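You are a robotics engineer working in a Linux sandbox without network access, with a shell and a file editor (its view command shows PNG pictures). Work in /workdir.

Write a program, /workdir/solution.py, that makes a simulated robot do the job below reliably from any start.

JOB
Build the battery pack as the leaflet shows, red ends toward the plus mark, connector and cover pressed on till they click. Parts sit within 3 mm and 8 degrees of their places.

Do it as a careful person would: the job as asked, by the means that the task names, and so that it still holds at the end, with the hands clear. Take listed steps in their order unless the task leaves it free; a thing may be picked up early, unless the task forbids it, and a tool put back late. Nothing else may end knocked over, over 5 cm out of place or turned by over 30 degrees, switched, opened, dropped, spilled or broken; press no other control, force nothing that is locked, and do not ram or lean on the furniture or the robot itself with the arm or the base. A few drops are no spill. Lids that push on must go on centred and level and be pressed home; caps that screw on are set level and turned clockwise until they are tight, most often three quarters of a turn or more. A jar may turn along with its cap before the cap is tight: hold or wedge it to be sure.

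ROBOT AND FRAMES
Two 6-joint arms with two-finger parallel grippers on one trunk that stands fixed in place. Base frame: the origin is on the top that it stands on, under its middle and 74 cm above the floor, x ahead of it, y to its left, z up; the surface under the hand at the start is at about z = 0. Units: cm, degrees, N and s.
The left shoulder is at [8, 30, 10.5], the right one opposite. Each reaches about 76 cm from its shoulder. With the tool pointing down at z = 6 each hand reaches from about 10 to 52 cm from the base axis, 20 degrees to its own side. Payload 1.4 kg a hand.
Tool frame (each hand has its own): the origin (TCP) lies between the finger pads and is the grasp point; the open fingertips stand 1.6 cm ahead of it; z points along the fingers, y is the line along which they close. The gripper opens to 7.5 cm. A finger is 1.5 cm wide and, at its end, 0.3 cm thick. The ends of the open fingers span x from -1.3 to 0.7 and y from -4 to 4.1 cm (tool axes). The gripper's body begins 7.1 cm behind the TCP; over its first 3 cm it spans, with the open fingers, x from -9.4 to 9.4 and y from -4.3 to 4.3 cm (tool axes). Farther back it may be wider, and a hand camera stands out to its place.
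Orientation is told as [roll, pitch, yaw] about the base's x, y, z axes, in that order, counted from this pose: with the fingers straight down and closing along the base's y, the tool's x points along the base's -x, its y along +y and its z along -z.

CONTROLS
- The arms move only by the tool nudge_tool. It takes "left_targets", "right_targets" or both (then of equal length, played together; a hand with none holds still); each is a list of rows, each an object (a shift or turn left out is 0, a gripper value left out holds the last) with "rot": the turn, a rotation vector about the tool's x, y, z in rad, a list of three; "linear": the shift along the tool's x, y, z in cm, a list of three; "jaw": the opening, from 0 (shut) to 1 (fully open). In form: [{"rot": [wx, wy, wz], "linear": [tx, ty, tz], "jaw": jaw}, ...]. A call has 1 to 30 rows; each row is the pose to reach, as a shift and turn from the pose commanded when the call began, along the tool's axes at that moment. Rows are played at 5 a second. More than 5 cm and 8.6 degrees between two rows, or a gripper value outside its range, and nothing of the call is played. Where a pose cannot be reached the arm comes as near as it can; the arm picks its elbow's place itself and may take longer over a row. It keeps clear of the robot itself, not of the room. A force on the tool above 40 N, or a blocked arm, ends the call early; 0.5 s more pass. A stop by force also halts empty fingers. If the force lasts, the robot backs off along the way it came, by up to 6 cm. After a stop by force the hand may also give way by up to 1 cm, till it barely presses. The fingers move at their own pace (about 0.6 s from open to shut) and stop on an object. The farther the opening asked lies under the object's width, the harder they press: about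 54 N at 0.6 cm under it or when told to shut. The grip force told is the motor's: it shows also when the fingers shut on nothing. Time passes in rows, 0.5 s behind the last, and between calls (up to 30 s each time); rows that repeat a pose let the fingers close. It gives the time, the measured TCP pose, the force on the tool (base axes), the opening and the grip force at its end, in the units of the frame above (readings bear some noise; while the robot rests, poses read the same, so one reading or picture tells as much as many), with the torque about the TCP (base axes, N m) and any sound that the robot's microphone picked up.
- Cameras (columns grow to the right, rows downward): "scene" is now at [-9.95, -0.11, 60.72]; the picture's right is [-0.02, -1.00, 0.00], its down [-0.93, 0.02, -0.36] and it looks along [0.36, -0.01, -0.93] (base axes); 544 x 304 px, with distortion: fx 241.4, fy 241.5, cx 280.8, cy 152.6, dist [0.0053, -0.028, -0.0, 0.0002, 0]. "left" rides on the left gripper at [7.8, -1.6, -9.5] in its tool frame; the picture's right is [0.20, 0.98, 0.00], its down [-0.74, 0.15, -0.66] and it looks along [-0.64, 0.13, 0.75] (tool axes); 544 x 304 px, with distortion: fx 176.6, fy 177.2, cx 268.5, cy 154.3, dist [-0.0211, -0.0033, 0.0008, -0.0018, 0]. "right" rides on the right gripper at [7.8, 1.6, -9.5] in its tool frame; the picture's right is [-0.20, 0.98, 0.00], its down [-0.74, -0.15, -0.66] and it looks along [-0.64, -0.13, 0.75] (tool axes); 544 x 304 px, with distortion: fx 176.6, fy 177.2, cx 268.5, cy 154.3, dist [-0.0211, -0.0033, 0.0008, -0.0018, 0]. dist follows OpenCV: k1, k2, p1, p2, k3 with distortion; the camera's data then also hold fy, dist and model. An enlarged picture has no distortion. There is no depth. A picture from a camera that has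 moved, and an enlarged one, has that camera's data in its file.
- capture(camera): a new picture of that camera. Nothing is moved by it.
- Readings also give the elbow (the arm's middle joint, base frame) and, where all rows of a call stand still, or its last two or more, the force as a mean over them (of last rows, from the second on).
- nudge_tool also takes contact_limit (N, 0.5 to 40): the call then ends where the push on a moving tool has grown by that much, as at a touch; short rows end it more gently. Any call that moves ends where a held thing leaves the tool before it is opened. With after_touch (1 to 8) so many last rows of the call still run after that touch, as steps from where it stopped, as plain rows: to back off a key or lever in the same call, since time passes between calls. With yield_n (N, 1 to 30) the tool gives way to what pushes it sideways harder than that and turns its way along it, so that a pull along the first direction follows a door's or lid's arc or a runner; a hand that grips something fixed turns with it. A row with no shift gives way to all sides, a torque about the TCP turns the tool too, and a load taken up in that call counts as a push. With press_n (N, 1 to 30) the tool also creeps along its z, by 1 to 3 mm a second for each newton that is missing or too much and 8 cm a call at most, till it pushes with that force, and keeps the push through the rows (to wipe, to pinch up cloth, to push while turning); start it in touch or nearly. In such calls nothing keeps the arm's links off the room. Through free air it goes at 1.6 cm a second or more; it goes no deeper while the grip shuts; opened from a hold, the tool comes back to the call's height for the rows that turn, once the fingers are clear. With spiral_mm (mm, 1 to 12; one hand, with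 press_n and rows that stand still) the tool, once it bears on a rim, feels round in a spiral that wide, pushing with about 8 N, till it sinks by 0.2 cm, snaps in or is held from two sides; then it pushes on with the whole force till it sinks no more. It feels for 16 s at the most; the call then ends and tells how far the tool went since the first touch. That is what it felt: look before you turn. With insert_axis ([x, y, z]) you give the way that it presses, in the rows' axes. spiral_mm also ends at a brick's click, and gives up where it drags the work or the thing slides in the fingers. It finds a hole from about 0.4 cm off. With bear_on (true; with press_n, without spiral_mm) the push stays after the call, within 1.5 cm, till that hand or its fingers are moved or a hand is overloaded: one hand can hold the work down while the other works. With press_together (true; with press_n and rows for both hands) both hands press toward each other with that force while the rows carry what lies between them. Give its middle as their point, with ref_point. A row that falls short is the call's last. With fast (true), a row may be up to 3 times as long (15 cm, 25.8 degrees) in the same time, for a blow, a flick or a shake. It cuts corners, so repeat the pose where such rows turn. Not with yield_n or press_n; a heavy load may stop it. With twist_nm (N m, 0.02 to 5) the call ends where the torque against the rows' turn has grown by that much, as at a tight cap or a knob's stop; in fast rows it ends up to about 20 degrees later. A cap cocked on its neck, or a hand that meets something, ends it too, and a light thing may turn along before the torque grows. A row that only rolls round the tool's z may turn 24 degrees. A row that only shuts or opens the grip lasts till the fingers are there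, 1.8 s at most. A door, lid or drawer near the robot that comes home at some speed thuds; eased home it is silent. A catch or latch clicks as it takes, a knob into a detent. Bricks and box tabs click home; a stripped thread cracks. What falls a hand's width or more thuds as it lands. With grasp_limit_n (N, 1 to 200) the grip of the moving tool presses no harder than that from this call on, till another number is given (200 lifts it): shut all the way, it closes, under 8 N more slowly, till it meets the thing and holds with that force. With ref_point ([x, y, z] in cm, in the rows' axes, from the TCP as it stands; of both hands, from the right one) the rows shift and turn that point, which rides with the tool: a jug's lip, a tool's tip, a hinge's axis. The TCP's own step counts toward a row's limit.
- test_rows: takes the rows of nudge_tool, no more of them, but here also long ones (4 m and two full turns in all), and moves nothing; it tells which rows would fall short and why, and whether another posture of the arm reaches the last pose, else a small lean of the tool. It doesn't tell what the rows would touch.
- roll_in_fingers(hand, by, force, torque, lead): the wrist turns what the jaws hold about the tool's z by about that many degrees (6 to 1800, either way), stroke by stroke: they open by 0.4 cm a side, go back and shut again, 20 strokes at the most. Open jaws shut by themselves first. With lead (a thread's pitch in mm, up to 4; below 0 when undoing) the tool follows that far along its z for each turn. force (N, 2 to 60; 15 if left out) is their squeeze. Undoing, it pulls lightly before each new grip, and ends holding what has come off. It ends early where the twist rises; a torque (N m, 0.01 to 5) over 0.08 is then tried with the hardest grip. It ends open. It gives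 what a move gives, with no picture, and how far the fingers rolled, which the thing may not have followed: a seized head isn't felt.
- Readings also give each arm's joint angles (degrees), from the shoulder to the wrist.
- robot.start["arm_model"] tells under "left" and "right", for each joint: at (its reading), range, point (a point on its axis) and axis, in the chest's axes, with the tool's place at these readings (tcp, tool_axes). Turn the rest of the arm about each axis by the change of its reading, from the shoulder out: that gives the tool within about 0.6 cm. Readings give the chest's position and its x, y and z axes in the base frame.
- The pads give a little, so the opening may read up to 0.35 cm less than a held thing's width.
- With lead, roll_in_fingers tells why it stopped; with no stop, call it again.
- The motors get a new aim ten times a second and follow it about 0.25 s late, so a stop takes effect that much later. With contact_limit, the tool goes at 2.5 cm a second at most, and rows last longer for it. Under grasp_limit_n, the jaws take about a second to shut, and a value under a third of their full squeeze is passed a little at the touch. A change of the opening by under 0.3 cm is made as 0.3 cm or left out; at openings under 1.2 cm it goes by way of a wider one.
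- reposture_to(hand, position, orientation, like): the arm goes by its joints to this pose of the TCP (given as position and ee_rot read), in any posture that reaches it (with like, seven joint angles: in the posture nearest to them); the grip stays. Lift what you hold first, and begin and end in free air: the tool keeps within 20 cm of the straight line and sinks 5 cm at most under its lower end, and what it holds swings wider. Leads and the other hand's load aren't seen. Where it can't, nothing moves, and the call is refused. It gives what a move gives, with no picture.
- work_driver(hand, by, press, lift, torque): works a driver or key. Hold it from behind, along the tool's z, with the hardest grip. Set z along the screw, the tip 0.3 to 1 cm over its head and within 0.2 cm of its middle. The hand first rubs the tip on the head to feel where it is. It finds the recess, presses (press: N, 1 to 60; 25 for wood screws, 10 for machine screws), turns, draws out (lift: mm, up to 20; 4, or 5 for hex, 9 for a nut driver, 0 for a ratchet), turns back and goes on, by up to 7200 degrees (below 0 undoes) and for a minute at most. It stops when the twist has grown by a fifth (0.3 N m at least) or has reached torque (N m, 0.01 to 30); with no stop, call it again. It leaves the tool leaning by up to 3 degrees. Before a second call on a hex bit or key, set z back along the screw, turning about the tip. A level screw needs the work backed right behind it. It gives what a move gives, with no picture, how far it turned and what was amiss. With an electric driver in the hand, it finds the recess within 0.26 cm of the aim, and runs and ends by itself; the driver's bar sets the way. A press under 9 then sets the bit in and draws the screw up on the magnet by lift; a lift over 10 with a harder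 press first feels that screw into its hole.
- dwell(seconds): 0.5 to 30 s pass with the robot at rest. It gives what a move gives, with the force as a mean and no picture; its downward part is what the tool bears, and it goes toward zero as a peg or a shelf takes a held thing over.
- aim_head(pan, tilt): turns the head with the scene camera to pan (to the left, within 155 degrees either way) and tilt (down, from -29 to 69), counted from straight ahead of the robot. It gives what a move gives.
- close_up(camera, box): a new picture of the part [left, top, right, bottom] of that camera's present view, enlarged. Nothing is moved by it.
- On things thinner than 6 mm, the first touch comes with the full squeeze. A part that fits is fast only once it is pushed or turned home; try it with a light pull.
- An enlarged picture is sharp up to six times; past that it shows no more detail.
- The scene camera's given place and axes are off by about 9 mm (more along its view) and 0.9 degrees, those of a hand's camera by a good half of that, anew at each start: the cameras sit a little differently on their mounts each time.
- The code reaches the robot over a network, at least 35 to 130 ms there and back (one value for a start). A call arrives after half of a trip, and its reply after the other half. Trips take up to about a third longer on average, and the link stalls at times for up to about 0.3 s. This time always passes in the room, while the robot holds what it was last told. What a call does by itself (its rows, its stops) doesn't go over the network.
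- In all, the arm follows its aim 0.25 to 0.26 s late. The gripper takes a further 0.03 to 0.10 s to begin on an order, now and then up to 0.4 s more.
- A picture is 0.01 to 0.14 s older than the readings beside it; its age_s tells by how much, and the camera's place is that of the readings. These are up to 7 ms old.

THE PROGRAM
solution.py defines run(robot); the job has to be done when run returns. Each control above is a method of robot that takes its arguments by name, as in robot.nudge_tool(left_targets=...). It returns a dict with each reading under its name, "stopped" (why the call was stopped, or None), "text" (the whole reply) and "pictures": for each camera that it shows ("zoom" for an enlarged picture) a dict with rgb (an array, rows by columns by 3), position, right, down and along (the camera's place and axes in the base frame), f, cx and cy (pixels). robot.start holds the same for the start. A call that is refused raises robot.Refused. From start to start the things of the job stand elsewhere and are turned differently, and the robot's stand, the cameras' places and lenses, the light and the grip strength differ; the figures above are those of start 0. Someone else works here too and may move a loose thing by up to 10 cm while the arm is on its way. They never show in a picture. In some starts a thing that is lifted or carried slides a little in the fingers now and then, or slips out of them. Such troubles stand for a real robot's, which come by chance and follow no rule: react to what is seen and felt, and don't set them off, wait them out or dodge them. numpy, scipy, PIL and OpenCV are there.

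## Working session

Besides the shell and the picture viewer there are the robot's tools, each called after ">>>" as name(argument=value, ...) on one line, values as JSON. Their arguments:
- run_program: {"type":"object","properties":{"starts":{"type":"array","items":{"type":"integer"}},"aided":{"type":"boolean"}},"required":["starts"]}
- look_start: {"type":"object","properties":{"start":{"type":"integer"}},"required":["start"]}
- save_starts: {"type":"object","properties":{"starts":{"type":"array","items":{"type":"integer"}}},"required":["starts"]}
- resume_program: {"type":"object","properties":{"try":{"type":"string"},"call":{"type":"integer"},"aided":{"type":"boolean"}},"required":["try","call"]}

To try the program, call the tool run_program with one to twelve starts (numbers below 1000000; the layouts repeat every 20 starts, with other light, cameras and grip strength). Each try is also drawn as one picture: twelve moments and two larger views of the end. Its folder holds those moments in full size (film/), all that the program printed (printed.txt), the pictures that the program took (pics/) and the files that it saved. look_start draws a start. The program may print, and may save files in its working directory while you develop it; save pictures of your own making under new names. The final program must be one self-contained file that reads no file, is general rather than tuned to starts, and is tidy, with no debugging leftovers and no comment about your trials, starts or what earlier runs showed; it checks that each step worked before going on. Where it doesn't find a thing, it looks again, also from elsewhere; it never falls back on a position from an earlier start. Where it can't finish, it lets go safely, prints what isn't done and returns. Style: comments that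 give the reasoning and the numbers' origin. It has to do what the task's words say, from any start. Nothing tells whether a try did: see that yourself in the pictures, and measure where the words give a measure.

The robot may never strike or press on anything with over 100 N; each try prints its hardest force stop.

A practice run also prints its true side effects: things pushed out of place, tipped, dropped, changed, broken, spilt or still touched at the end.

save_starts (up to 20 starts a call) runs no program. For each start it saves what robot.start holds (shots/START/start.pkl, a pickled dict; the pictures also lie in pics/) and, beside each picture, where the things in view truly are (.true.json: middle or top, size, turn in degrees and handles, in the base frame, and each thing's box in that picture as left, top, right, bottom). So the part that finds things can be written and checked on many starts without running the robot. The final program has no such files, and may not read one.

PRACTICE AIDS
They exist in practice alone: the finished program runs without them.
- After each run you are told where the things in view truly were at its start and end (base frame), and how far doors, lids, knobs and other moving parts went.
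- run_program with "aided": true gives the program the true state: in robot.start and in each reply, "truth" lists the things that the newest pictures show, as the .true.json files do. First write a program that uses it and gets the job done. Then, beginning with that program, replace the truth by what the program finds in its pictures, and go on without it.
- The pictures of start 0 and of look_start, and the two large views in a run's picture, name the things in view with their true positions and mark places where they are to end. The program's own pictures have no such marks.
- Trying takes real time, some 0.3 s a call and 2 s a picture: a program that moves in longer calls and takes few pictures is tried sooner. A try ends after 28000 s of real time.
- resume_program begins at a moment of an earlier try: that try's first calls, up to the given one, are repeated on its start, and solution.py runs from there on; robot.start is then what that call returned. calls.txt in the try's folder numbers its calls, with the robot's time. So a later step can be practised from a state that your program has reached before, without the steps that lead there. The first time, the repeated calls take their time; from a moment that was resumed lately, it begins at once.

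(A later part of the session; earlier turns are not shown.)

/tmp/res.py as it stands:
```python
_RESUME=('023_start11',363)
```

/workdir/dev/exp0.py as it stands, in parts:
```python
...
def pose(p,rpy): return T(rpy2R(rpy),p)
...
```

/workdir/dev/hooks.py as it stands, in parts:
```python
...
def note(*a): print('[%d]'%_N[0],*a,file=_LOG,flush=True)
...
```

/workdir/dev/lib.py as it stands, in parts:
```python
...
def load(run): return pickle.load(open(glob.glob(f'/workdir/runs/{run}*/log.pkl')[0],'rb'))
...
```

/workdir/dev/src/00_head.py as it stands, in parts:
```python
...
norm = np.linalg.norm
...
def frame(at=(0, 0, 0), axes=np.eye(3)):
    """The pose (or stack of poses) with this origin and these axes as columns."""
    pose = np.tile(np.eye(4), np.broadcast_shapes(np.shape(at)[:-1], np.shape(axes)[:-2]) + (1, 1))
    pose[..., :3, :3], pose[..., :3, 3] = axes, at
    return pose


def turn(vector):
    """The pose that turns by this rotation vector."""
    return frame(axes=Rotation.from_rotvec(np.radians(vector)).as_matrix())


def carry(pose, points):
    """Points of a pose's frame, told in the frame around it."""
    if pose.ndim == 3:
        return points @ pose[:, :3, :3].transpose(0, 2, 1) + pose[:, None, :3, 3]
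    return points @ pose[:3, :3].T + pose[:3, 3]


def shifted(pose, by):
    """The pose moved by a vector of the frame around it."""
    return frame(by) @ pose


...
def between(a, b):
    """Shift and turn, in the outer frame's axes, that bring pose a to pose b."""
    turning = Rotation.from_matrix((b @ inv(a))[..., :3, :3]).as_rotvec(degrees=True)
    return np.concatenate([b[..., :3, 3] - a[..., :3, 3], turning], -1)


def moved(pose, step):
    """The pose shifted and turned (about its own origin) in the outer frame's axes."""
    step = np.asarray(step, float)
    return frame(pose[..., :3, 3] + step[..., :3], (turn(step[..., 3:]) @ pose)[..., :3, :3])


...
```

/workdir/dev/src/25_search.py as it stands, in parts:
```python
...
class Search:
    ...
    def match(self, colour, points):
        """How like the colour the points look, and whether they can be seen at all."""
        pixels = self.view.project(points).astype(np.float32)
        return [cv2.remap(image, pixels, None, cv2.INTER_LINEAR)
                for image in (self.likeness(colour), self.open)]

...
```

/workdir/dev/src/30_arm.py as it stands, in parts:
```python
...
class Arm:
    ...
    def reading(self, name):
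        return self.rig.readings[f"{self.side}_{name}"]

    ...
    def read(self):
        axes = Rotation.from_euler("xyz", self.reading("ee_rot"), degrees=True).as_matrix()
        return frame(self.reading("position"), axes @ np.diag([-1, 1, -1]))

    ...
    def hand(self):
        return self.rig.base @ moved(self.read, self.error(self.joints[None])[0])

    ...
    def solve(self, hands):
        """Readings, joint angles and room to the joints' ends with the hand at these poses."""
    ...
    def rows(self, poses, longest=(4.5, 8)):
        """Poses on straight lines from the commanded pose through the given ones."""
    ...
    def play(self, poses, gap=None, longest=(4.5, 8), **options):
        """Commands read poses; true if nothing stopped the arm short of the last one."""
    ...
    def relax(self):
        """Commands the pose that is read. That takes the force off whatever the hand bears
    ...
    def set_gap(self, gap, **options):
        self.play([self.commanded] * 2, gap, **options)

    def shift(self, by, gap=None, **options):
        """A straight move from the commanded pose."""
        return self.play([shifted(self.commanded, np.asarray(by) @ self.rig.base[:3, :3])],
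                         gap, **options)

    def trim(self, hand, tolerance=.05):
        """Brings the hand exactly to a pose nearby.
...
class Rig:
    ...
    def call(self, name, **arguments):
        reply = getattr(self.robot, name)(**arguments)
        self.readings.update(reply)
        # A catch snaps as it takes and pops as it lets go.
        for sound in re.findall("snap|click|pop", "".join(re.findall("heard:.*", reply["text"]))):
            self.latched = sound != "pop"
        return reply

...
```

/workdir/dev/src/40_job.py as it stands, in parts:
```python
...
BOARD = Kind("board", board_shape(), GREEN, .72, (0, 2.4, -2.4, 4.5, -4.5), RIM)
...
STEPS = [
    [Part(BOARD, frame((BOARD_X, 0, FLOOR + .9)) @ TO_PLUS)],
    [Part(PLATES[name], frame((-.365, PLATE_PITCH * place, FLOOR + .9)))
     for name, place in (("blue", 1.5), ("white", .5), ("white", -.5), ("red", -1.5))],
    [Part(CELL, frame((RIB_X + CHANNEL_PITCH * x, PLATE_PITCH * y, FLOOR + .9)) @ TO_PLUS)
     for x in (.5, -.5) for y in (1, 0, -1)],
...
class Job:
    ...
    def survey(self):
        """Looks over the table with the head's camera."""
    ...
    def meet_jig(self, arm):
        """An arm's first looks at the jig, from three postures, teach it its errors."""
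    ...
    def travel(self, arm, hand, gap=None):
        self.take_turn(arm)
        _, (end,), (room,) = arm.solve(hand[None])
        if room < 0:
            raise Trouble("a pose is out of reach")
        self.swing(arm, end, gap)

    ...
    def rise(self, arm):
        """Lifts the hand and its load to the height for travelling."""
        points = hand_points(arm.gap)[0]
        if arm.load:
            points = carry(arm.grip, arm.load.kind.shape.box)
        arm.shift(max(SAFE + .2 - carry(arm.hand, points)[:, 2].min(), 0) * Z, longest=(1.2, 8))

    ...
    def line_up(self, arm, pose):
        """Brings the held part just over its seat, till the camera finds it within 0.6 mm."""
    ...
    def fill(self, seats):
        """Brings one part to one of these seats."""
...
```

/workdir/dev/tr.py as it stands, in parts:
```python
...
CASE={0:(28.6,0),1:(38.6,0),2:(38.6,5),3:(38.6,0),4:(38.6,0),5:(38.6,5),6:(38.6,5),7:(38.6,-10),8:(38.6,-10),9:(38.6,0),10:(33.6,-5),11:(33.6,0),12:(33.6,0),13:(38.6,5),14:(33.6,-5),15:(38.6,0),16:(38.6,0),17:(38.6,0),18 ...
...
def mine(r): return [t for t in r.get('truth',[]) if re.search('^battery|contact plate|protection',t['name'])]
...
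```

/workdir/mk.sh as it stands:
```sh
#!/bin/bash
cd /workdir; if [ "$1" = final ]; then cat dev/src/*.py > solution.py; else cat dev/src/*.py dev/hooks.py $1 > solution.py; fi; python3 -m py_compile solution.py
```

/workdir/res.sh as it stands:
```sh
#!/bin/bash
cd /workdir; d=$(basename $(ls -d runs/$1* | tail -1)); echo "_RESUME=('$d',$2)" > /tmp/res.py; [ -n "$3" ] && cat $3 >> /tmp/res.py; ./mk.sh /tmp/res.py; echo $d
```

```bash
cd /workdir && cat > /tmp/x.py <<'EOF'
def _truth(self,arm,pose):
    r=self.rig.call('close_up',camera=arm.side,box=[200,100,400,212])
    P=arm.hand@arm.grip;J=np.array([38.25,5,0])
    t=min((t for t in r['truth'] if 'plate' in t['name']),key=lambda t:norm(t['centre']-J-P[:3,3]))
    return 'true',t['centre']-J-pose[:3,3],t['tilt'],'est',between(pose,P)[:3],'cmd',between(arm.read,arm.commanded)[:3],arm.reading('wrist_force')
def _place(self,arm,seat,pose):
    for off,amp,pre in (((.1,0),1.6,.1),((.3,0),1.6,.1),((-.4,0),1.6,.1),((0,.3),1.6,.1),((.2,-.3),1.6,-.3)):
        self.line_up(arm,shifted(pose,(*off,0)))
        note('X ---',off,amp,pre,*_truth(self,arm,pose))
        arm.shift(-((arm.hand@arm.grip)[2,3]-pose[2,3]-pre)*Z,longest=(.25,8))
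        note('X down',*_truth(self,arm,pose))
        for ax in (Y,X):
            for s in (1,-2,1):
                arm.shift(s*amp*ax,longest=(.4,8))
                note('X',ax[:2],s,*_truth(self,arm,pose))
        arm.shift(-.8*Z,longest=(.25,8));arm.relax()
        note('X end',*_truth(self,arm,pose))
        self.rise(arm)
    raise SystemError
Job.place=_place
EOF
grep "plan " runs/028_start13/notes.txt | tail -1 | cut -c1-80; ./res.sh 028_start13 161 /tmp/x.py
```

```text
[161] plan right red plate [-12.24 -11.7    1.4 ] grasp [-0.52  0.    1.8 ] [ 0.
028_start13
```

>>> resume_program(try="runs/028_start13", call=161, aided=true)

```text
start 13: the program ran to its end; ended at 383 s after 163 calls; force stops 0; side effects: pack plus is still touched; picture: runs/029_start13/film.png
truly, at the start (base frame, cm): battery cell middle [25.9, 27.5, 1.5], turned 90.0 degrees; battery cell middle [25.9, 22.9, 1.5], turned 90.0 degrees; battery cell middle [25.9, 18.3, 1.5], turned 90.0 degrees; battery cell middle [25.9, 13.7, 1.5], turned 90.0 degrees; battery cell middle [25.9, 9.1, 1.5], turned 90.0 degrees; battery cell middle [25.6, 2.6, 1.4], turned 86.0 degrees; white contact plate middle [25.9, -17.1, 1.4], turned -90.0 degrees; protection board middle [36.4, -21.8, 0.9], turned -100.0 degrees; battery connector middle [26.9, -28.6, 0.8], turned 124.0 degrees; battery cover middle [48.3, 15.2, 0.6], turned -89.0 degrees; lid hinge middle [38.9, 41.0, 1.4], turned 0.0 degrees; coin cell middle [31.4, 38.0, 1.0], turned -90.0 degrees; port board middle [31.4, 43.5, 1.3], turned -90.0 degrees; lid hinge middle [38.9, 46.0, 1.4], turned 0.0 degrees; memory stick middle [24.6, 44.8, 1.0], turned -90.0 degrees; radio card middle [31.4, 50.0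, 1.0], turned -90.0 degrees
truly, at the end (base frame, cm): battery cell middle [25.9, 27.5, 1.5], turned 90.0 degrees; battery cell middle [25.9, 22.9, 1.5], turned 90.0 degrees; battery cell middle [25.9, 18.3, 1.5], turned 90.0 degrees; battery cell middle [25.9, 13.7, 1.5], turned 90.0 degrees; battery cell middle [25.9, 9.1, 1.5], turned 90.0 degrees; battery cell middle [25.6, 2.6, 1.4], turned 86.0 degrees; blue contact plate middle [37.8, 15.6, 2.1], turned 90.0 degrees; white contact plate middle [37.8, 8.5, 2.1], turned -90.0 degrees; white contact plate middle [37.9, 1.5, 2.1], turned -91.0 degrees; red contact plate middle [38.4, -5.7, 5.1], turned -92.0 degrees; protection board middle [40.7, 5.1, 2.1], turned -90.0 degrees; battery connector middle [26.9, -28.6, 0.8], turned 124.0 degrees; battery cover middle [48.3, 15.2, 0.6], turned -89.0 degrees; memory stick middle [24.6, 55.0, 1.0], turned -90.0 degrees; memory stick middle [24.6, 44.8, 1.0], turned -90.0 degrees; radio card middle [31.4, 50.0, 1.0], turned -90.0 degrees
SystemError()
```

```bash
cd /workdir && grep "] X" runs/029_start13/notes.txt | cut -d' ' -f3- | sed 's/  */ /g' | cut -c1-130
```

```text
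--- (0.1, 0) 1.6 0.1 true [ 0.22 -0.15 1. ] 1 est [ 0.13 -0.04 1.17] cmd [ 0.04 -0.06 -0.03] [-1.1, -1.5, -0.1]
down true [ 0.51 -0.05 0.7 ] 0 est [0.35 0.09 0.83] cmd [-0.17 -0.18 -0.75] [1.7, 1.2, 4.5]
[0. 1.] 1 true [0.51 0.15 0.8 ] 2 est [0.21 0.46 0.85] cmd [-0.06 1.01 -0.77] [-1.5, -2.9, 2.5]
[0. 1.] -2 true [ 0.51 -0.05 0.7 ] 2 est [ 0.47 -0.18 0.81] cmd [-0.26 -1.47 -0.74] [0.6, 3.8, 3.8]
[0. 1.] 1 true [ 0.51 -0.05 0.7 ] 1 est [0.34 0.18 0.81] cmd [-0.16 -0.25 -0.74] [-2.7, -2.1, 2.5]
[1. 0.] 1 true [0.91 0.05 0.8 ] 2 est [0.85 0.11 0.86] cmd [ 0.88 -0.19 -0.81] [-3.6, 0.1, 1.1]
[1. 0.] -2 true [0.22 0.05 0.7 ] 2 est [-0.12 0.24 0.74] cmd [-1.25 -0.34 -0.65] [2.8, 1.6, 2.2]
[1. 0.] 1 true [0.22 0.05 0.7 ] 1 est [0.11 0.08 0.78] cmd [ 0.08 -0.17 -0.7 ] [-4.0, -1.6, 3.3]
end true [0.22 0.05 0.7 ] 0 est [0.14 0.13 0.86] cmd [-0.01 -0.05 -0.08] [1.8, 0.7, 1.2]
--- (0.3, 0) 1.6 0.1 true [ 0.41 -0.15 1.2 ] 0 est [ 0.31 -0.03 1.35] cmd [-0.05 0.12 0.16] [-1.1, -0.7, -0.8]
down true [ 0.51 -0.05 0.7 ] 0 est [0.4 0.04 0.84] cmd [-0.13 0.06 -0.58] [2.1, 1.6, 5.1]
[0. 1.] 1 true [0.51 0.05 0.7 ] 2 est [0.26 0.35 0.86] cmd [-0.01 1.31 -0.59] [-0.3, -3.1, 2.3]
[0. 1.] -2 true [ 0.51 -0.05 0.7 ] 2 est [ 0.5 -0.26 0.84] cmd [-0.22 -1.19 -0.59] [1.8, 3.5, 2.3]
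[0. 1.] 1 true [ 0.51 -0.05 0.7 ] 1 est [0.33 0.07 0.82] cmd [-0.07 0.05 -0.56] [-3.0, -1.5, 1.2]
[1. 0.] 1 true [0.91 0.15 0.8 ] 2 est [0.91 0.02 0.87] cmd [ 0.9 0.09 -0.63] [-3.7, -0.8, 0.5]
[1. 0.] -2 true [0.22 0.05 0.7 ] 2 est [-0.08 0.14 0.77] cmd [-1.21 -0.03 -0.49] [3.2, 0.4, 3.5]
[1. 0.] 1 true [0.22 0.05 0.7 ] 1 est [0.2 0. 0.82] cmd [ 0.08 0.09 -0.55] [-1.7, -1.6, 2.5]
end true [0.22 0.05 0.7 ] 1 est [ 0.2 -0.06 0.87] cmd [-0.02 0.11 -0.08] [3.0, 2.8, 1.2]
--- (-0.4, 0) 1.6 0.1 true [-0.28 -0.05 1.4 ] 0 est [-0.43 0.02 1.47] cmd [-0.02 0.1 0.09] [1.1, 0.9, -0.1]
down true [-0.28 0.05 1. ] 0 est [-0.37 0.11 0.98] cmd [-0.07 0.02 -0.79] [0.1, -0.1, 5.0]
[0. 1.] 1 true [-0.39 1.25 0.9 ] 0 est [-0.54 1.38 1.01] cmd [ 0.08 0.38 -0.82] [-3.2, -2.6, 0.3]
[0. 1.] -2 true [-0.28 -0.45 1. ] 2 est [-0.27 -0.55 1.01] cmd [-0.15 -0.89 -0.82] [1.0, 1.5, 3.9]
[0. 1.] 1 true [-0.28 -0.35 0.9 ] 0 est [-0.42 -0.2 1. ] cmd [-0.02 0.33 -0.81] [-1.9, -2.0, 2.6]
[1. 0.] 1 true [0.72 0.05 0.8 ] 1 est [0.68 0.03 0.82] cmd [ 0.46 0.11 -0.63] [-2.9, -0.5, 0.8]
[1. 0.] -2 true [0.11 0.05 0.6 ] 4 est [-0.14 0.19 0.66] cmd [-1.82 -0.05 -0.43] [4.2, 0.5, 3.1]
[1. 0.] 1 true [0.22 0.05 0.7 ] 2 est [0.08 0.06 0.75] cmd [-0.47 0.06 -0.53] [-1.7, -1.3, 1.4]
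end true [0.22 0.05 0.7 ] 2 est [0.17 0.01 0.77] cmd [-0.05 0.02 -0.06] [-1.5, -1.6, 0.6]
--- (0, 0.3) 1.6 0.1 true [0.11 0.15 1.1 ] 1 est [0.02 0.25 1.21] cmd [0.08 0.01 0.09] [-1.6, -0.2, 0.0]
down true [0.22 0.25 0.9 ] 0 est [0.11 0.29 1.02] cmd [-0.01 -0.02 -0.83] [1.8, 1.6, 5.7]
[0. 1.] 1 true [0.22 0.35 0.9 ] 2 est [-0.02 0.6 1.02] cmd [ 0.1 1.23 -0.83] [-3.1, -4.9, 2.4]
[0. 1.] -2 true [ 0.22 -0.05 0.7 ] 2 est [ 0.2 -0.16 0.81] cmd [-0.07 -1.13 -0.63] [1.6, 3.5, 3.8]
[0. 1.] 1 true [0.32 0.05 0.8 ] 1 est [0.11 0.16 0.85] cmd [-0.01 0.12 -0.67] [-1.2, -1.4, 2.1]
[1. 0.] 1 true [0.91 0.15 0.8 ] 2 est [0.84 0.06 0.87] cmd [ 0.82 0.21 -0.7 ] [-3.7, -1.1, 1.4]
[1. 0.] -2 true [0.22 0.05 0.7 ] 2 est [-0.11 0.22 0.77] cmd [-1.32 0.04 -0.56] [2.9, -0.3, 1.9]
[1. 0.] 1 true [0.22 0.05 0.7 ] 1 est [0.13 0.02 0.77] cmd [-0.01 0.23 -0.57] [-4.8, -3.6, 0.5]
end true [0.22 0.05 0.7 ] 1 est [0.15 0.08 0.86] cmd [ 0. -0.01 -0.1 ] [-1.2, -1.0, 0.4]
--- (0.2, -0.3) 1.6 -0.3 true [ 0.32 -0.45 1.2 ] 0 est [ 0.23 -0.34 1.38] cmd [ 0.08 -0.01 0.13] [0.9, 0.2, 0.3]
down true [ 0.41 -0.45 0.9 ] 0 est [ 0.27 -0.35 0.99] cmd [ 0.05 0.01 -1.15] [4.3, 2.7, 7.9]
[0. 1.] 1 true [0.41 0.05 0.7 ] 1 est [0.21 0.38 0.78] cmd [ 0.09 0.87 -0.94] [-2.4, -3.5, 3.2]
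[0. 1.] -2 true [ 0.41 -0.05 0.7 ] 4 est [ 0.45 -0.2 0.79] cmd [-0.1 -1.67 -0.96] [2.1, 5.3, 4.3]
[0. 1.] 1 true [ 0.51 -0.05 0.7 ] 2 est [0.28 0.16 0.75] cmd [ 0.04 -0.45 -0.92] [-4.8, -4.2, 1.6]
[1. 0.] 1 true [0.91 0.05 0.8 ] 2 est [0.87 0.03 0.81] cmd [ 1.01 -0.33 -0.99] [-3.6, -0.4, 3.2]
[1. 0.] -2 true [ 0.61 -0.05 0.6 ] 4 est [0.33 0.18 0.74] cmd [-1.52 -0.5 -0.87] [6.3, 2.4, 2.7]
[1. 0.] 1 true [ 0.61 -0.05 0.7 ] 2 est [ 0.57 -0.02 0.74] cmd [-0.21 -0.3 -0.89] [-3.9, -1.2, 1.1]
end true [ 0.61 -0.05 0.7 ] 2 est [0.53 0.13 0.77] cmd [ 0.02 -0.05 -0.06] [-3.7, -3.4, 0.5]
```

```bash
cd /workdir && cat > dev/st.py <<'EOF'
"held-part error statistics at the last line-up look"
import sys,pickle,glob,re,numpy as np,collections
np.set_printoptions(precision=2,suppress=True,linewidth=200,floatmode='fixed',sign=' ')
exec(open('/workdir/dev/tr.py').read().split('def table')[0])
R=collections.defaultdict(list);E=collections.defaultdict(list)
for d in sorted(sum((glob.glob('/workdir/runs/%s*'%a) for a in sys.argv[1].split(',')),[])):
    C=pickle.load(open(d+'/calls.pkl','rb'));c=CASE[int(d.split('start')[1])%20];J=np.array([c[0]-.35,c[1],0])
    L=open(d+'/notes.txt').read().split('\n');snd=0;last=None;fresh=False
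    for l in L:
        m=re.match(r'\[(\d+)\] +(\w+) ?(.*)',l)
        if not m: continue
        n=int(m[1])
        if m[2]=='plan': lean=re.findall(r'\[([^\]]*)\]',m[3])[2].split()[0];fresh=True;snd=0
        if m[2]=='sound' and '[' not in m[3]: snd=float(m[3])
        if m[2]=='miss': last=n
        if m[2]=='left' and fresh:
            fresh=False;r=C[last-1][2];name,H,G=r['est'][0];P=H@G
            key=name.split()[0];ts=[t for t in mine(r) if key in t['name'].split()[-1 if 'plate' not in name else 0]]
            if not ts: continue
            t=min(ts,key=lambda t:np.linalg.norm(t['centre']-J-P[:3,3]));e=t['centre']-J-P[:3,3]
            ax=P[:3,0]*np.sign(P[:3,0]@H[:3,0]);side=np.sign(H[:3,1]@P[:3,1])*P[:3,1]
            if abs(e).max()<1.2: R[name.split()[-1]].append([e@ax,e@side,e[2],e[0],e[1],snd,float(lean)*np.sign(P[:3,0]@H[:3,0])])
for k,v in R.items():
    v=np.array(v);print(k,len(v),'cam,side,z,jx,jy,snd,lean: mean',v.mean(0),'sd',v.std(0))
    if len(sys.argv)>2 and k in sys.argv[2]: print(v[np.argsort(v[:,5])][:,[0,2,5,6]].T)
EOF
python3 dev/st.py 025,028 plate,connector,board
```

```text
board 17 cam,side,z,jx,jy,snd,lean: mean [-0.06 -0.02 -0.05  0.02  0.04  0.06 -0.16] sd [ 0.07  0.05  0.14  0.05  0.08  0.27  0.11]
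[[ 0.01  0.01 -0.11 -0.08 -0.10  0.01 -0.21 -0.10  0.01 -0.07 -0.11 -0.06 -0.00 -0.06 -0.06  0.01 -0.18]
 [ 0.02  0.41 -0.07  0.07 -0.07 -0.03 -0.20 -0.06 -0.01  0.02 -0.24 -0.06 -0.13 -0.16 -0.21 -0.11 -0.11]
 [-0.35 -0.15 -0.14 -0.13 -0.09 -0.09 -0.07 -0.04  0.00  0.01  0.01  0.04  0.15  0.18  0.33  0.61  0.73]
 [ 0.00 -0.14 -0.28 -0.28 -0.14 -0.14 -0.28 -0.14 -0.28 -0.14 -0.28 -0.14  0.00  0.00 -0.00 -0.14 -0.28]]
plate 58 cam,side,z,jx,jy,snd,lean: mean [-0.05 -0.02 -0.03  0.06 -0.03  0.14 -0.02] sd [ 0.08  0.07  0.10  0.07  0.07  0.20  0.13]
[[-0.01  0.03  0.00 -0.07  0.03 -0.01 -0.00  0.03 -0.01 -0.11 -0.14  0.02 -0.02  0.04 -0.02 -0.09 -0.04 -0.15 -0.04  0.00 -0.12  0.02 -0.07 -0.12 -0.07 -0.02  0.02 -0.17  0.04  0.14 -0.08 -0.05
  -0.02 -0.15 -0.08  0.00  0.03 -0.08 -0.04 -0.03 -0.12 -0.00  0.02  0.08  0.01 -0.14 -0.05 -0.12 -0.09  0.02 -0.05 -0.13 -0.05 -0.07 -0.25 -0.03 -0.24 -0.26]
 [-0.01 -0.01  0.13  0.04  0.10  0.04 -0.03  0.06  0.02  0.04 -0.11 -0.12 -0.06  0.19  0.02 -0.01  0.04 -0.13  0.00  0.06 -0.02  0.10 -0.05  0.04 -0.09  0.07 -0.01 -0.13 -0.04 -0.11 -0.00 -0.06
   0.01 -0.08 -0.09  0.06 -0.12 -0.07 -0.06 -0.15  0.03  0.13 -0.19  0.06  0.10 -0.13 -0.14 -0.10 -0.11 -0.03 -0.13 -0.10 -0.00 -0.06 -0.23  0.05 -0.31 -0.32]
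 [-0.23 -0.22 -0.17 -0.12 -0.09 -0.08 -0.07 -0.04 -0.04 -0.02 -0.02  0.00  0.01  0.02  0.02  0.03  0.03  0.03  0.04  0.05  0.05  0.05  0.07  0.07  0.08  0.08  0.08  0.10  0.11  0.14  0.15  0.15
   0.16  0.17  0.17  0.18  0.19  0.20  0.22  0.23  0.24  0.24  0.24  0.24  0.24  0.25  0.25  0.28  0.28  0.30  0.33  0.37  0.38  0.45  0.55  0.58  0.69  0.70]
 [ 0.14  0.14 -0.00 -0.00 -0.14 -0.00 -0.14 -0.00 -0.00 -0.00 -0.14  0.14 -0.14  0.00 -0.00 -0.42 -0.00 -0.14  0.14 -0.00 -0.42 -0.00 -0.42 -0.00 -0.00 -0.00 -0.00 -0.00  0.00  0.42 -0.14 -0.00
  -0.14 -0.14  0.00 -0.00  0.14  0.00  0.00  0.00  0.00  0.14 -0.00 -0.14 -0.00  0.00  0.00 -0.00 -0.00 -0.00 -0.00  0.00 -0.00 -0.00 -0.00  0.00  0.14  0.14]]
cell 74 cam,side,z,jx,jy,snd,lean: mean [-0.06  0.01 -0.02  0.05 -0.05  0.23 -0.00] sd [ 0.10  0.08  0.12  0.07  0.10  0.15  0.12]
connector 8 cam,side,z,jx,jy,snd,lean: mean [-0.10  0.00 -0.08  0.11  0.02  0.05  0.00] sd [ 0.09  0.04  0.08  0.07  0.03  0.17  0.07]
[[-0.12 -0.05 -0.08 -0.28 -0.14 -0.12  0.05 -0.04]
 [-0.04 -0.08  0.01 -0.21 -0.18 -0.08 -0.02 -0.01]
 [-0.24 -0.04 -0.02 -0.00  0.01  0.10  0.24  0.37]
 [-0.00  0.00  0.00 -0.00 -0.00 -0.00  0.14 -0.14]]
cover 6 cam,side,z,jx,jy,snd,lean: mean [-0.00 -0.01 -0.00 -0.01 -0.00  0.00 -0.12] sd [ 0.06  0.01  0.05  0.01  0.06  0.00  0.05]
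```

```bash
cd /workdir && cat > /tmp/x.py <<'EOF'
_CX={0:28.6,10:33.6,11:33.6,12:33.6,14:33.6,19:33.6}
def _truth(self,arm,pose):
    r=self.rig.call('close_up',camera=arm.side,box=[200,100,400,212])
    P=arm.hand@arm.grip;J=-self.rig.base[:3,3];J=np.array([28.25+5*round((J[0]-28.25)/5),5*round(J[1]/5),0])
    t=min(r['truth'],key=lambda t:norm(t['centre']-J-P[:3,3]))
    return np.r_[t['centre']-J-pose[:3,3],(t['tilt']+45)%90-45,between(pose,P)[2]]
def _rub(self,arm,pose,variant):
    kind=arm.load.kind;out=[]
    depth=min(kind.entry-carry(pose,kind.shape.box)[:,2].min(),.9)
    arm.shift(-((arm.hand@arm.grip)[2,3]-pose[2,3]+.9-depth)*Z,longest=(.25,8))
    out.append(_truth(self,arm,pose))
    along=pose[:3,0]*np.sign(pose[0,0]+.01);across=np.cross(Z,along);c=arm.commanded;R=self.rig.base[:3,:3]
    for a,b in ((0,-.7),(-.7,.7),(.7,-1.)):
        n=int(round(abs(b-a)/.15))*3;rows=[]
        for i in range(1,n+1):
            y=.85*np.sin(i*np.pi/3)/np.sin(np.pi/3) if variant!=2 else .85*np.sin(i*np.pi/2)
            z=.3*np.sin(i*2*np.pi/5) if variant==1 else 0
            yaw=(2*np.sin(i*2*np.pi/7) if kind.shape.size[0]<5 else 0) if variant==1 else 0
            rows.append(moved(c,np.r_[((a+(b-a)*i/n)*along+y*across+z*Z)@R,0,0,yaw]))
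        arm.play(rows+[shifted(c,b*along@R)])
        out.append(_truth(self,arm,pose))
        if out[-1][2]<.25 and abs(out[-1][3])<4: break
    arm.play([shifted(c,-.6*Z)],longest=(.25,8));arm.relax()
    out.append(_truth(self,arm,pose));return out
_pl=Job.place
def _place(self,arm,seat,pose):
    kind=arm.load.kind;rnd=np.random.default_rng(int(abs(self.rig.base[0,3])*1000)+len(self.built))
    for k in range(6 if kind is not BOARD else 3):
        off=rnd.uniform(-.33,.33,2)
        self.line_up(arm,shifted(pose,(*off,0)))
        o=_rub(self,arm,pose,k%3)
        note('X',kind.name[:5],k%3,len(o)-2,'OK' if o[-1][2]<.25 else 'BAD',' | '.join(' '.join('%.1f'%v for v in x[:4]) for x in o),'est %.2f'%o[-1][4])
        self.rise(arm)
    self.line_up(arm,pose);_rub(self,arm,pose,0);arm.set_gap(kind.width+.6);arm.load.pose=pose;self.built.append(arm.load);arm.load=None;self.rise(arm)
Job.place=_place
def _build(self):
    self.survey()
    for arm in self.rig.arms: self.meet_jig(arm)
    for seat in (STEPS[3][0],STEPS[1][3],STEPS[1][0],STEPS[0][0]):
        self.fill([seat])
Job.build=_build
EOF
./mk.sh /tmp/x.py
```

```text
(no output)
```

>>> run_program(starts=[8,13,14,15], aided=true)

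```text
start 8: the program ran to its end; ended at 742 s after 557 calls; force stops 0; side effects: none; picture: runs/030_start8/film.png
truly, at the start (base frame, cm): battery cell middle [25.9, 12.5, 1.5], turned 90.0 degrees; battery cell middle [25.9, 7.9, 1.5], turned 90.0 degrees; battery cell middle [25.9, 3.3, 1.5], turned 90.0 degrees; battery cell middle [25.9, -1.3, 1.5], turned 90.0 degrees; battery cell middle [25.9, -5.9, 1.5], turned 90.0 degrees; battery cell middle [25.9, -10.5, 1.5], turned 90.0 degrees; blue contact plate middle [25.9, -26.9, 1.4], turned -90.0 degrees; white contact plate middle [25.9, -16.5, 1.4], turned -90.0 degrees; white contact plate middle [25.9, -32.1, 1.4], turned -90.0 degrees; red contact plate middle [25.9, -21.7, 1.4], turned -90.0 degrees; protection board middle [31.6, -39.7, 0.9], turned 166.0 degrees; battery connector middle [51.6, -22.3, 0.8], turned -7.0 degrees; battery cover middle [48.0, -5.2, 0.6], turned 82.0 degrees; lid hinge middle [38.9, 31.0, 1.4], turned 0.0 degrees; lid hinge middle [38.9, 26.0, 1.4], turned 0.0 degrees; speaker middle [38.9, 37.3, 1.4], turned -90.0 degrees
truly, at the end (base frame, cm): battery cell middle [25.9, 12.5, 1.5], turned 90.0 degrees; battery cell middle [25.9, 7.9, 1.5], turned 90.0 degrees; battery cell middle [25.9, 3.3, 1.5], turned 90.0 degrees; battery cell middle [25.9, -1.3, 1.5], turned 90.0 degrees; battery cell middle [25.9, -5.9, 1.5], turned 90.0 degrees; battery cell middle [25.9, -10.5, 1.5], turned 90.0 degrees; blue contact plate middle [37.8, 0.7, 2.1], turned -91.0 degrees; white contact plate middle [25.9, -16.5, 1.4], turned -90.0 degrees; red contact plate middle [37.8, -20.6, 2.1], turned -91.0 degrees; protection board middle [40.7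, -9.9, 2.1], turned -90.0 degrees; battery connector middle [38.5, -22.3, 2.3], turned 89.0 degrees; battery cover middle [48.0, -5.2, 0.6], turned 82.0 degrees; memory stick middle [24.6, 40.0, 1.0], turned -90.0 degrees; processor middle [31.4, 41.8, 1.0], turned 0.0 degrees; leaflet middle [64.8, -10.0, 13.3], turned -91.0 degrees; radio card middle [31.4, 35.0, 1.0], turned -90.0 degrees

start 13: the program ran to its end; ended at 706 s after 527 calls; force stops 0; side effects: none; picture: runs/030_start13/film.png
truly, at the start (base frame, cm): battery cell middle [25.9, 27.5, 1.5], turned 90.0 degrees; battery cell middle [25.9, 22.9, 1.5], turned 90.0 degrees; battery cell middle [25.9, 18.3, 1.5], turned 90.0 degrees; battery cell middle [25.9, 13.7, 1.5], turned 90.0 degrees; battery cell middle [25.9, 9.1, 1.5], turned 90.0 degrees; battery cell middle [25.6, 2.6, 1.4], turned 86.0 degrees; white contact plate middle [25.9, -17.1, 1.4], turned -90.0 degrees; protection board middle [36.4, -21.8, 0.9], turned -100.0 degrees; battery connector middle [26.9, -28.6, 0.8], turned 124.0 degrees; battery cover middle [48.3, 15.2, 0.6], turned -89.0 degrees; lid hinge middle [38.9, 41.0, 1.4], turned 0.0 degrees; coin cell middle [31.4, 38.0, 1.0], turned -90.0 degrees; port board middle [31.4, 43.5, 1.3], turned -90.0 degrees; lid hinge middle [38.9, 46.0, 1.4], turned 0.0 degrees; memory stick middle [24.6, 44.8, 1.0], turned -90.0 degrees; radio card middle [31.4, 50.0, 1.0], turned -90.0 degrees
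truly, at the end (base frame, cm): battery cell middle [25.9, 27.5, 1.5], turned 90.0 degrees; battery cell middle [25.9, 22.9, 1.5], turned 90.0 degrees; battery cell middle [25.9, 18.3, 1.5], turned 90.0 degrees; battery cell middle [25.9, 13.7, 1.5], turned 90.0 degrees; battery cell middle [25.9, 9.1, 1.5], turned 90.0 degrees; battery cell middle [25.6, 2.6, 1.4], turned 86.0 degrees; blue contact plate middle [37.8, 15.7, 2.1], turned 91.0 degrees; white contact plate middle [25.9, -1.5, 1.4], turned -90.0 degrees; white contact plate middle [25.9, -17.1, 1.4], turned -90.0 degrees; protection board middle [40.7, 5.1, 2.1], turned -90.0 degrees; battery connector middle [38.2, -7.3, 2.1], turned 89.0 degrees; battery cover middle [48.3, 15.2, 0.6], turned -89.0 degrees; memory stick middle [24.6, 55.0, 1.0], turned -90.0 degrees; memory stick middle [24.6, 44.8, 1.0], turned -90.0 degrees; radio card middle [31.4, 50.0, 1.0], turned -90.0 degrees; processor middle [31.4, 56.8, 1.0], turned 0.0 degrees

start 14: the program ran to its end; ended at 670 s after 545 calls; force stops 0; side effects: none; picture: runs/030_start14/film.png
truly, at the start (base frame, cm): battery cell middle [20.9, 17.5, 1.5], turned 90.0 degrees; battery cell middle [20.9, 12.9, 1.5], turned 90.0 degrees; battery cell middle [20.9, 8.3, 1.5], turned 90.0 degrees; battery cell middle [20.9, 3.7, 1.5], turned 90.0 degrees; battery cell middle [20.9, -0.9, 1.5], turned 90.0 degrees; battery cell middle [20.9, -5.5, 1.5], turned 90.0 degrees; blue contact plate middle [20.9, -21.9, 1.4], turned -90.0 degrees; white contact plate middle [20.9, -11.5, 1.4], turned -90.0 degrees; white contact plate middle [20.9, -27.1, 1.4], turned -90.0 degrees; red contact plate middle [20.9, -16.7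, 1.4], turned -90.0 degrees; protection board middle [23.0, -37.6, 0.9], turned 90.0 degrees; battery connector middle [33.6, -24.5, 0.8], turned 101.0 degrees; battery cover middle [41.2, 12.6, 0.6], turned -90.0 degrees; lid hinge middle [33.9, 31.0, 1.4], turned 0.0 degrees; lid hinge middle [33.9, 36.0, 1.4], turned 0.0 degrees; flat battery middle [42.4, 41.0, 1.3], turned -90.0 degrees
truly, at the end (base frame, cm): battery cell middle [20.9, 17.5, 1.5], turned 90.0 degrees; battery cell middle [20.9, 12.9, 1.5], turned 90.0 degrees; battery cell middle [20.9, 8.3, 1.5], turned 90.0 degrees; battery cell middle [20.9, 3.7, 1.5], turned 90.0 degrees; battery cell middle [20.9, -0.9, 1.5], turned 90.0 degrees; battery cell middle [20.9, -5.5, 1.5], turned 90.0 degrees; blue contact plate middle [32.9, 5.7, 2.1], turned -90.0 degrees; white contact plate middle [20.9, -11.5, 1.4], turned -90.0 degrees; white contact plate middle [20.9, -27.1, 1.4], turned -90.0 degrees; red contact plate middle [32.8, -15.6, 2.1], turned -90.0 degrees; protection board middle [34.4, -5.0, 2.2], turned -91.0 degrees; battery connector middle [33.3, -17.6, 2.1], turned 90.0 degrees; battery cover middle [41.2, 12.6, 0.6], turned -90.0 degrees; memory stick middle [19.6, 45.0, 1.0], turned -90.0 degrees; processor middle [26.4, 46.8, 1.0], turned 0.0 degrees; radio card middle [26.4, 40.0, 1.0], turned -90.0 degrees

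start 15: the program ran to its end; ended at 813 s after 651 calls; force stops 0; side effects: none; picture: runs/030_start15/film.png
truly, at the start (base frame, cm): battery cell middle [25.9, 22.5, 1.5], turned 90.0 degrees; battery cell middle [25.9, 17.9, 1.5], turned 90.0 degrees; battery cell middle [25.9, 13.3, 1.5], turned 90.0 degrees; battery cell middle [25.9, 8.7, 1.5], turned 90.0 degrees; battery cell middle [25.9, 4.1, 1.5], turned 90.0 degrees; battery cell middle [25.9, -0.5, 1.5], turned 90.0 degrees; blue contact plate middle [25.9, -16.9, 1.4], turned -90.0 degrees; white contact plate middle [25.9, -6.5, 1.4], turned -90.0 degrees; white contact plate middle [25.9, -22.1, 1.4], turned -90.0 degrees; red contact plate middle [25.9, -11.7, 1.4], turned -90.0 degrees; protection board middle [39.0, -22.3, 0.9], turned -16.0 degrees; battery connector middle [51.3, -27.4, 0.8], turned -12.0 degrees; battery cover middle [48.5, 10.5, 0.6], turned -96.0 degrees; lid hinge middle [38.9, 36.0, 1.4], turned 0.0 degrees; coin cell middle [31.4, 33.0, 1.0], turned -90.0 degrees; lid hinge middle [38.9, 41.0, 1.4], turned 0.0 degrees
truly, at the end (base frame, cm): battery cell middle [25.9, 22.5, 1.5], turned 90.0 degrees; battery cell middle [25.9, 17.9, 1.5], turned 90.0 degrees; battery cell middle [25.9, 13.3, 1.5], turned 90.0 degrees; battery cell middle [25.9, 8.7, 1.5], turned 90.0 degrees; battery cell middle [25.9, 4.1, 1.5], turned 90.0 degrees; battery cell middle [25.9, -0.5, 1.5], turned 90.0 degrees; blue contact plate middle [37.8, 10.7, 2.1], turned 91.0 degrees; white contact plate middle [25.9, -6.5, 1.4], turned -90.0 degrees; white contact plate middle [25.9, -22.1, 1.4], turned -90.0 degrees; red contact plate middle [37.8,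 -10.6, 2.1], turned -90.0 degrees; protection board middle [40.7, 0.0, 2.1], turned 90.0 degrees; battery connector middle [38.3, -12.3, 2.1], turned 90.0 degrees; battery cover middle [48.5, 10.5, 0.6], turned -96.0 degrees; memory stick middle [24.6, 50.0, 1.0], turned -90.0 degrees; memory stick middle [24.6, 39.8, 1.0], turned -90.0 degrees; processor middle [31.4, 51.8, 1.0], turned 0.0 degrees
```

```bash
cd /workdir && for s in 8 13 14 15; do echo "= $s"; grep "] X" runs/030_start$s/notes.txt | cut -d' ' -f3- | sed 's/-0\.0/0/g;s/0\.0/0/g;s/\([0-9]\)\.0 /\1 /g;s/0\./\./g' | awk '$4=="BAD"{print;next}{ok[$1]=ok[$1]" v"$2":"$3"("$5","$6")e"$NF}END{for(k in ok)print k,ok[k]}' | cut -c1-170; done
```

```text
= 8
conne 0 3 BAD .5 0 .5 1 | .4 0 .5 3 | .5 0 .5 2 | .5 0 .4 4 | .5 0 .5 2 est .77
conne 2 3 BAD 0 -.3 .5 1 | 0 -.3 .6 2 | 0 -.3 .5 1 | 0 -.3 .6 3 | 0 -.3 .5 1 est .76
conne 0 3 BAD .5 0 .5 1 | .5 0 .5 3 | .5 .2 .5 1 | .5 .2 .6 3 | .5 .2 .5 1 est .78
conne 1 3 BAD .5 -.3 .5 1 | .2 -.5 .5 2 | .6 -.5 .5 1 | .5 0 .4 3 | .5 0 .5 1 est .69
conne 2 3 BAD 0 -.3 .5 0 | 0 -.3 .6 2 | 0 -.3 .5 1 | 0 -.2 .6 3 | 0 -.2 .5 1 est .73
blue  0 3 BAD .5 0 .8 0 | .4 0 .7 1 | .7 .1 .8 1 | .5 0 .7 2 | .5 0 .7 1 est .85
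blue  2 3 BAD .2 -.3 .9 0 | .2 0 .7 2 | .5 .1 .8 1 | .1 0 .7 2 | .2 0 .7 1 est .84
blue  2 3 BAD .6 0 .8 0 | .6 0 .7 2 | .8 .1 .8 1 | .7 0 .7 2 | .7 0 .7 1 est .84
board 1 3 BAD .1 -.2 .8 1 | .1 -.9 .9 2 | .1 -.6 .7 3 | 0 -1.2 .9 1 | .1 -1.2 .8 2 est .93
board 2 3 BAD 0 -.3 .8 1 | .1 -.7 .9 1 | .1 -.3 .6 3 | 0 -1 .9 1 | .1 -.9 .7 2 est .89
board  v0:2(.4,0)e09
red  vp:0(OK,.2)e.24 vp:1(OK,-.1)e.12 vp:2(BAD,0)e1.07 vp:0(OK,.2)e.17 vp:1(OK,.1)e.20 vp:2(BAD,.4)e1.10
conne  v1:1(0,0)e.37
blue  v1:1(-.1,-.3)e.20 v0:1(0,.1)e.17 v1:1(.4,.3)e02
= 13
conne 2 3 BAD .2 -.5 .5 0 | .1 -.3 .6 2 | .1 -.3 .5 1 | 0 -.2 .6 2 | 0 -.2 .5 1 est .68
conne 0 3 BAD .5 -.3 .5 0 | .2 -.2 .5 1 | .5 -.5 .5 2 | .1 -.1 .5 2 | .2 -.1 .5 1 est .66
conne 1 3 BAD -.1 .3 .5 0 | -.5 .5 .5 1 | -.2 .4 .5 1 | -.5 .5 .5 2 | -.5 .5 .5 0 est .66
conne 2 3 BAD .5 0 .5 0 | .5 0 .5 2 | .5 0 .5 1 | .2 .3 .5 2 | .2 .3 .5 1 est .68
blue  2 3 BAD .2 -.3 .9 0 | .1 -.4 .9 2 | .2 -.4 1 1 | .1 -.4 .9 3 | .1 -.4 .9 1 est .94
board 1 3 BAD .1 .5 .9 1 | .1 1.2 .8 1 | .1 .6 .7 2 | .1 1.4 .8 1 | .1 1.4 .7 3 est .81
board  v0:1(0,.1)e.11 v2:1(.2,0)e05
red  vp:0(BAD,.2)e.81 vp:1(BAD,.3)e.81 vp:2(OK,.1)e.17 vp:0(BAD,.2)e.80 vp:1(OK,.2)e.13 vp:2(BAD,.3)e.83
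conne  v0:1(.1,-.1)e.34 v1:2(.5,-.2)e.34
blue  v0:1(0,.1)e07 v1:1(.3,.3)e06 v2:2(.3,0)e.11 v0:1(.2,-.2)e05 v1:1(.5,.1)e08
= 14
conne 0 3 BAD .5 -.2 .5 0 | .4 0 .5 1 | .6 0 .5 1 | .5 0 .4 3 | .5 0 .5 1 est .56
conne 2 3 BAD .5 0 .5 0 | .5 0 .5 2 | .5 0 .6 2 | .5 0 .4 2 | .5 0 .5 1 est .58
board 1 3 BAD .1 .2 .6 3 | .1 .3 .6 3 | .1 .2 .5 4 | .1 .5 .7 3 | .1 .5 .5 5 est .74
board  v0:1(0,0)e.30 v2:3(.2,0)e01
red  vp:0(OK,.2)e.13 vp:1(OK,.2)e.12 vp:2(OK,0)e.10 vp:0(OK,.1)e.15 vp:1(OK,.2)e.13 vp:2(BAD,.2)e.79
conne  v0:1(.2,-.3)e.18 v1:1(0,0)e.23 v2:1(-.1,-.2)e.26 v1:1(0,0)e.26
blue  v0:1(.4,0)e.14 v1:1(.2,-.2)e09 v2:1(0,0)e.13 v0:1(.1,-.3)e.16 v1:1(.1,.3)e.14 v2:2(0,-.4)e.14
= 15
conne 0 3 BAD 0 .3 .6 2 | -.1 .5 .6 3 | 0 .5 .5 0 | -.1 .5 .6 4 | -.1 .5 .6 2 est .56
conne 0 3 BAD .4 0 .5 1 | .2 0 .4 3 | .5 .2 .5 0 | .2 0 .4 4 | .2 0 .4 2 est .44
blue  1 3 BAD -.3 .1 .9 1 | -1.1 .1 .9 1 | -.5 .1 .9 3 | -1.3 .2 .9 1 | -1.2 .2 .9 2 est 1.20
board  v0:1(.2,.3)e-.11 v1:3(.1,-.1)e.10 v2:2(.2,-.2)e-.16
red  vp:0(OK,.3)e01 vp:1(OK,.1)e03 vp:2(OK,-.1)e01 vp:0(OK,-.3)e01 vp:1(OK,-.1)e05 vp:2(BAD,.1)e.88
conne  v1:1(0,-.2)e.18 v2:2(.5,-.1)e.18 v1:1(0,0)e.18 v2:1(0,0)e.16
blue  v0:1(-.1,.3)e.29 v1:1(-.1,0)e.32 v2:1(.3,.1)e.28 v0:1(0,.4)e.29 v2:1(.1,.2)e.30
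```

```bash
cd /workdir && cat > /tmp/x.py <<'EOF'
def _uni(arm,hand,up,side,tol=.04):
    goal=arm.solve(hand[None])[0][0];lead=np.zeros(6);ms=[]
    for attempt in range(6):
        aim=moved(goal,lead)
        arm.play([moved(aim,(0,side,up,0,0,0)),moved(aim,(0,side,up,0,0,0)),aim,aim],longest=(.5,4))
        miss=between(arm.read,goal);ms.append(round(norm(miss[:2]),2))
        if norm(miss[:2])<tol and abs(miss[2])<.12 and norm(miss[3:])<.45: break
        lead=np.clip(lead+(.9 if side else .7)*miss,-.9,.9)
    return ms
def _build(self):
    for arm,pts in ((self.rig.arms[1],((0,-12,0,0),(0,-3,0,8),(2,0,90,-8))),(self.rig.arms[0],((0,10,0,0),(0,-3,0,-16),(0,0,-90,0)))):
        for x,y,yaw,lean in pts:
            hand=frame((x,y,8))@turn(yaw*Z)@turn((180+lean)*Y)
            if arm.solve(hand[None])[2][0]<2: note('X skip');continue
            self.travel(arm,shifted(hand,2*Z),.3)
            for mode in (0,0,1,2):
                hand=shifted(hand,(.1,-.1,0));n=_N[0];ms=''
                if mode==0: arm.trim(hand)
                else: ms=_uni(arm,hand,1.2,.6*(mode==2))
                n=_N[0]-n;a=arm.read;D=[]
                for d in (.45,.45):
                    arm.shift(-d*Z,longest=(.25,8));D.append(between(a,arm.read)[:3])
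                note('X',arm.side[0],mode,n,*D,ms)
                arm.shift(2.5*Z)
Job.build=_build
EOF
./res.sh 028_start13 161 /tmp/x.py
```

```text
028_start13
```

>>> resume_program(try="runs/028_start13", call=161, aided=true)

```text
start 13: the program ran to its end; ended at 396 s after 109 calls; force stops 0; side effects: none; picture: runs/031_start13/film.png
truly, at the start (base frame, cm): battery cell middle [25.9, 27.5, 1.5], turned 90.0 degrees; battery cell middle [25.9, 22.9, 1.5], turned 90.0 degrees; battery cell middle [25.9, 18.3, 1.5], turned 90.0 degrees; battery cell middle [25.9, 13.7, 1.5], turned 90.0 degrees; battery cell middle [25.9, 9.1, 1.5], turned 90.0 degrees; battery cell middle [25.6, 2.6, 1.4], turned 86.0 degrees; white contact plate middle [25.9, -17.1, 1.4], turned -90.0 degrees; protection board middle [36.4, -21.8, 0.9], turned -100.0 degrees; battery connector middle [26.9, -28.6, 0.8], turned 124.0 degrees; battery cover middle [48.3, 15.2, 0.6], turned -89.0 degrees; lid hinge middle [38.9, 41.0, 1.4], turned 0.0 degrees; coin cell middle [31.4, 38.0, 1.0], turned -90.0 degrees; port board middle [31.4, 43.5, 1.3], turned -90.0 degrees; lid hinge middle [38.9, 46.0, 1.4], turned 0.0 degrees; memory stick middle [24.6, 44.8, 1.0], turned -90.0 degrees; radio card middle [31.4, 50.0, 1.0], turned -90.0 degrees
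truly, at the end (base frame, cm): battery cell middle [25.9, 27.5, 1.5], turned 90.0 degrees; battery cell middle [25.9, 22.9, 1.5], turned 90.0 degrees; battery cell middle [25.9, 18.3, 1.5], turned 90.0 degrees; battery cell middle [25.9, 13.7, 1.5], turned 90.0 degrees; battery cell middle [25.9, 9.1, 1.5], turned 90.0 degrees; battery cell middle [25.6, 2.6, 1.4], turned 86.0 degrees; white contact plate middle [37.8, 8.5, 2.1], turned -90.0 degrees; white contact plate middle [37.9, 1.5, 2.1], turned -91.0 degrees; protection board middle [40.7, 5.1, 2.1], turned -90.0 degrees; battery connector middle [26.9, -28.6, 0.8], turned 124.0 degrees; battery cover middle [48.3, 15.2, 0.6], turned -89.0 degrees; leaflet middle [64.1, 8.7, 13.3], turned -89.0 degrees; coin cell middle [31.4, 38.0, 1.0], turned -90.0 degrees; lid hinge middle [38.9, 41.0, 1.4], turned 0.0 degrees; port board middle [31.4, 43.5, 1.3], turned -90.0 degrees; lid hinge middle [38.9, 46.0, 1.4], turned 0.0 degrees
```

```bash
cd /workdir && grep "] X\|Error" runs/031_start13/notes.txt | cut -d' ' -f3- | sed 's/np.float64//g;s/[()]//g;s/  */ /g' | cut -c1-130
```

```text
r 0 3 [ 0.01 -0.06 -0.37] [-0.06 -0.05 -0.76] 
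r 0 3 [ 0.03 0.02 -0.53] [ 0.03 -0.04 -0.98] 
r 1 3 [ 0.02 -0.04 -0.47] [-0.05 -0.08 -0.95] [0.12, 0.09, 0.01]
r 2 6 [-0.01 -0.12 -0.42] [ 0.04 -0.07 -0.7 ] [0.09, 0.14, 0.12, 0.08, 0.06, 0.07]
skip
skip
l 0 2 [ 0.02 0. -0.56] [-0.05 0.01 -1.01] 
l 0 4 [ 0.09 -0.05 -0.36] [-0.09 -0.11 -0.97] 
l 1 5 [ 0.01 0.05 -0.44] [ 0.01 -0.06 -0.8 ] [0.05, 0.07, 0.1, 0.1, 0.03]
l 2 2 [-0.03 -0.02 -0.56] [ 0.02 -0.05 -1. ] [0.13, 0.02]
l 0 4 [ 0.04 -0.06 -0.14] [-0.04 0. -0.77] 
l 0 3 [-0.04 0.06 -0.63] [-0.01 -0.01 -0.97] 
l 1 3 [-0.02 0.02 -0.49] [-0.03 -0.01 -0.84] [0.06, 0.05, 0.02]
l 2 3 [-0.04 0.04 -0.6 ] [ 0. 0. -0.97] [0.04, 0.02, 0.03]
l 0 2 [-0.01 0.03 -0.45] [ 0.04 -0.01 -1. ] 
l 0 3 [ 0.02 -0.08 -0.42] [ 0.01 0. -1.01] 
l 1 4 [-0.01 0.05 -0.68] [-0.07 -0.03 -1.15] [0.1, 0.11, 0.06, 0.02]
l 2 6 [-0.03 -0.07 -0.49] [-0.04 -0.07 -1.09] [0.11, 0.04, 0.05, 0.05, 0.04, 0.13]
```

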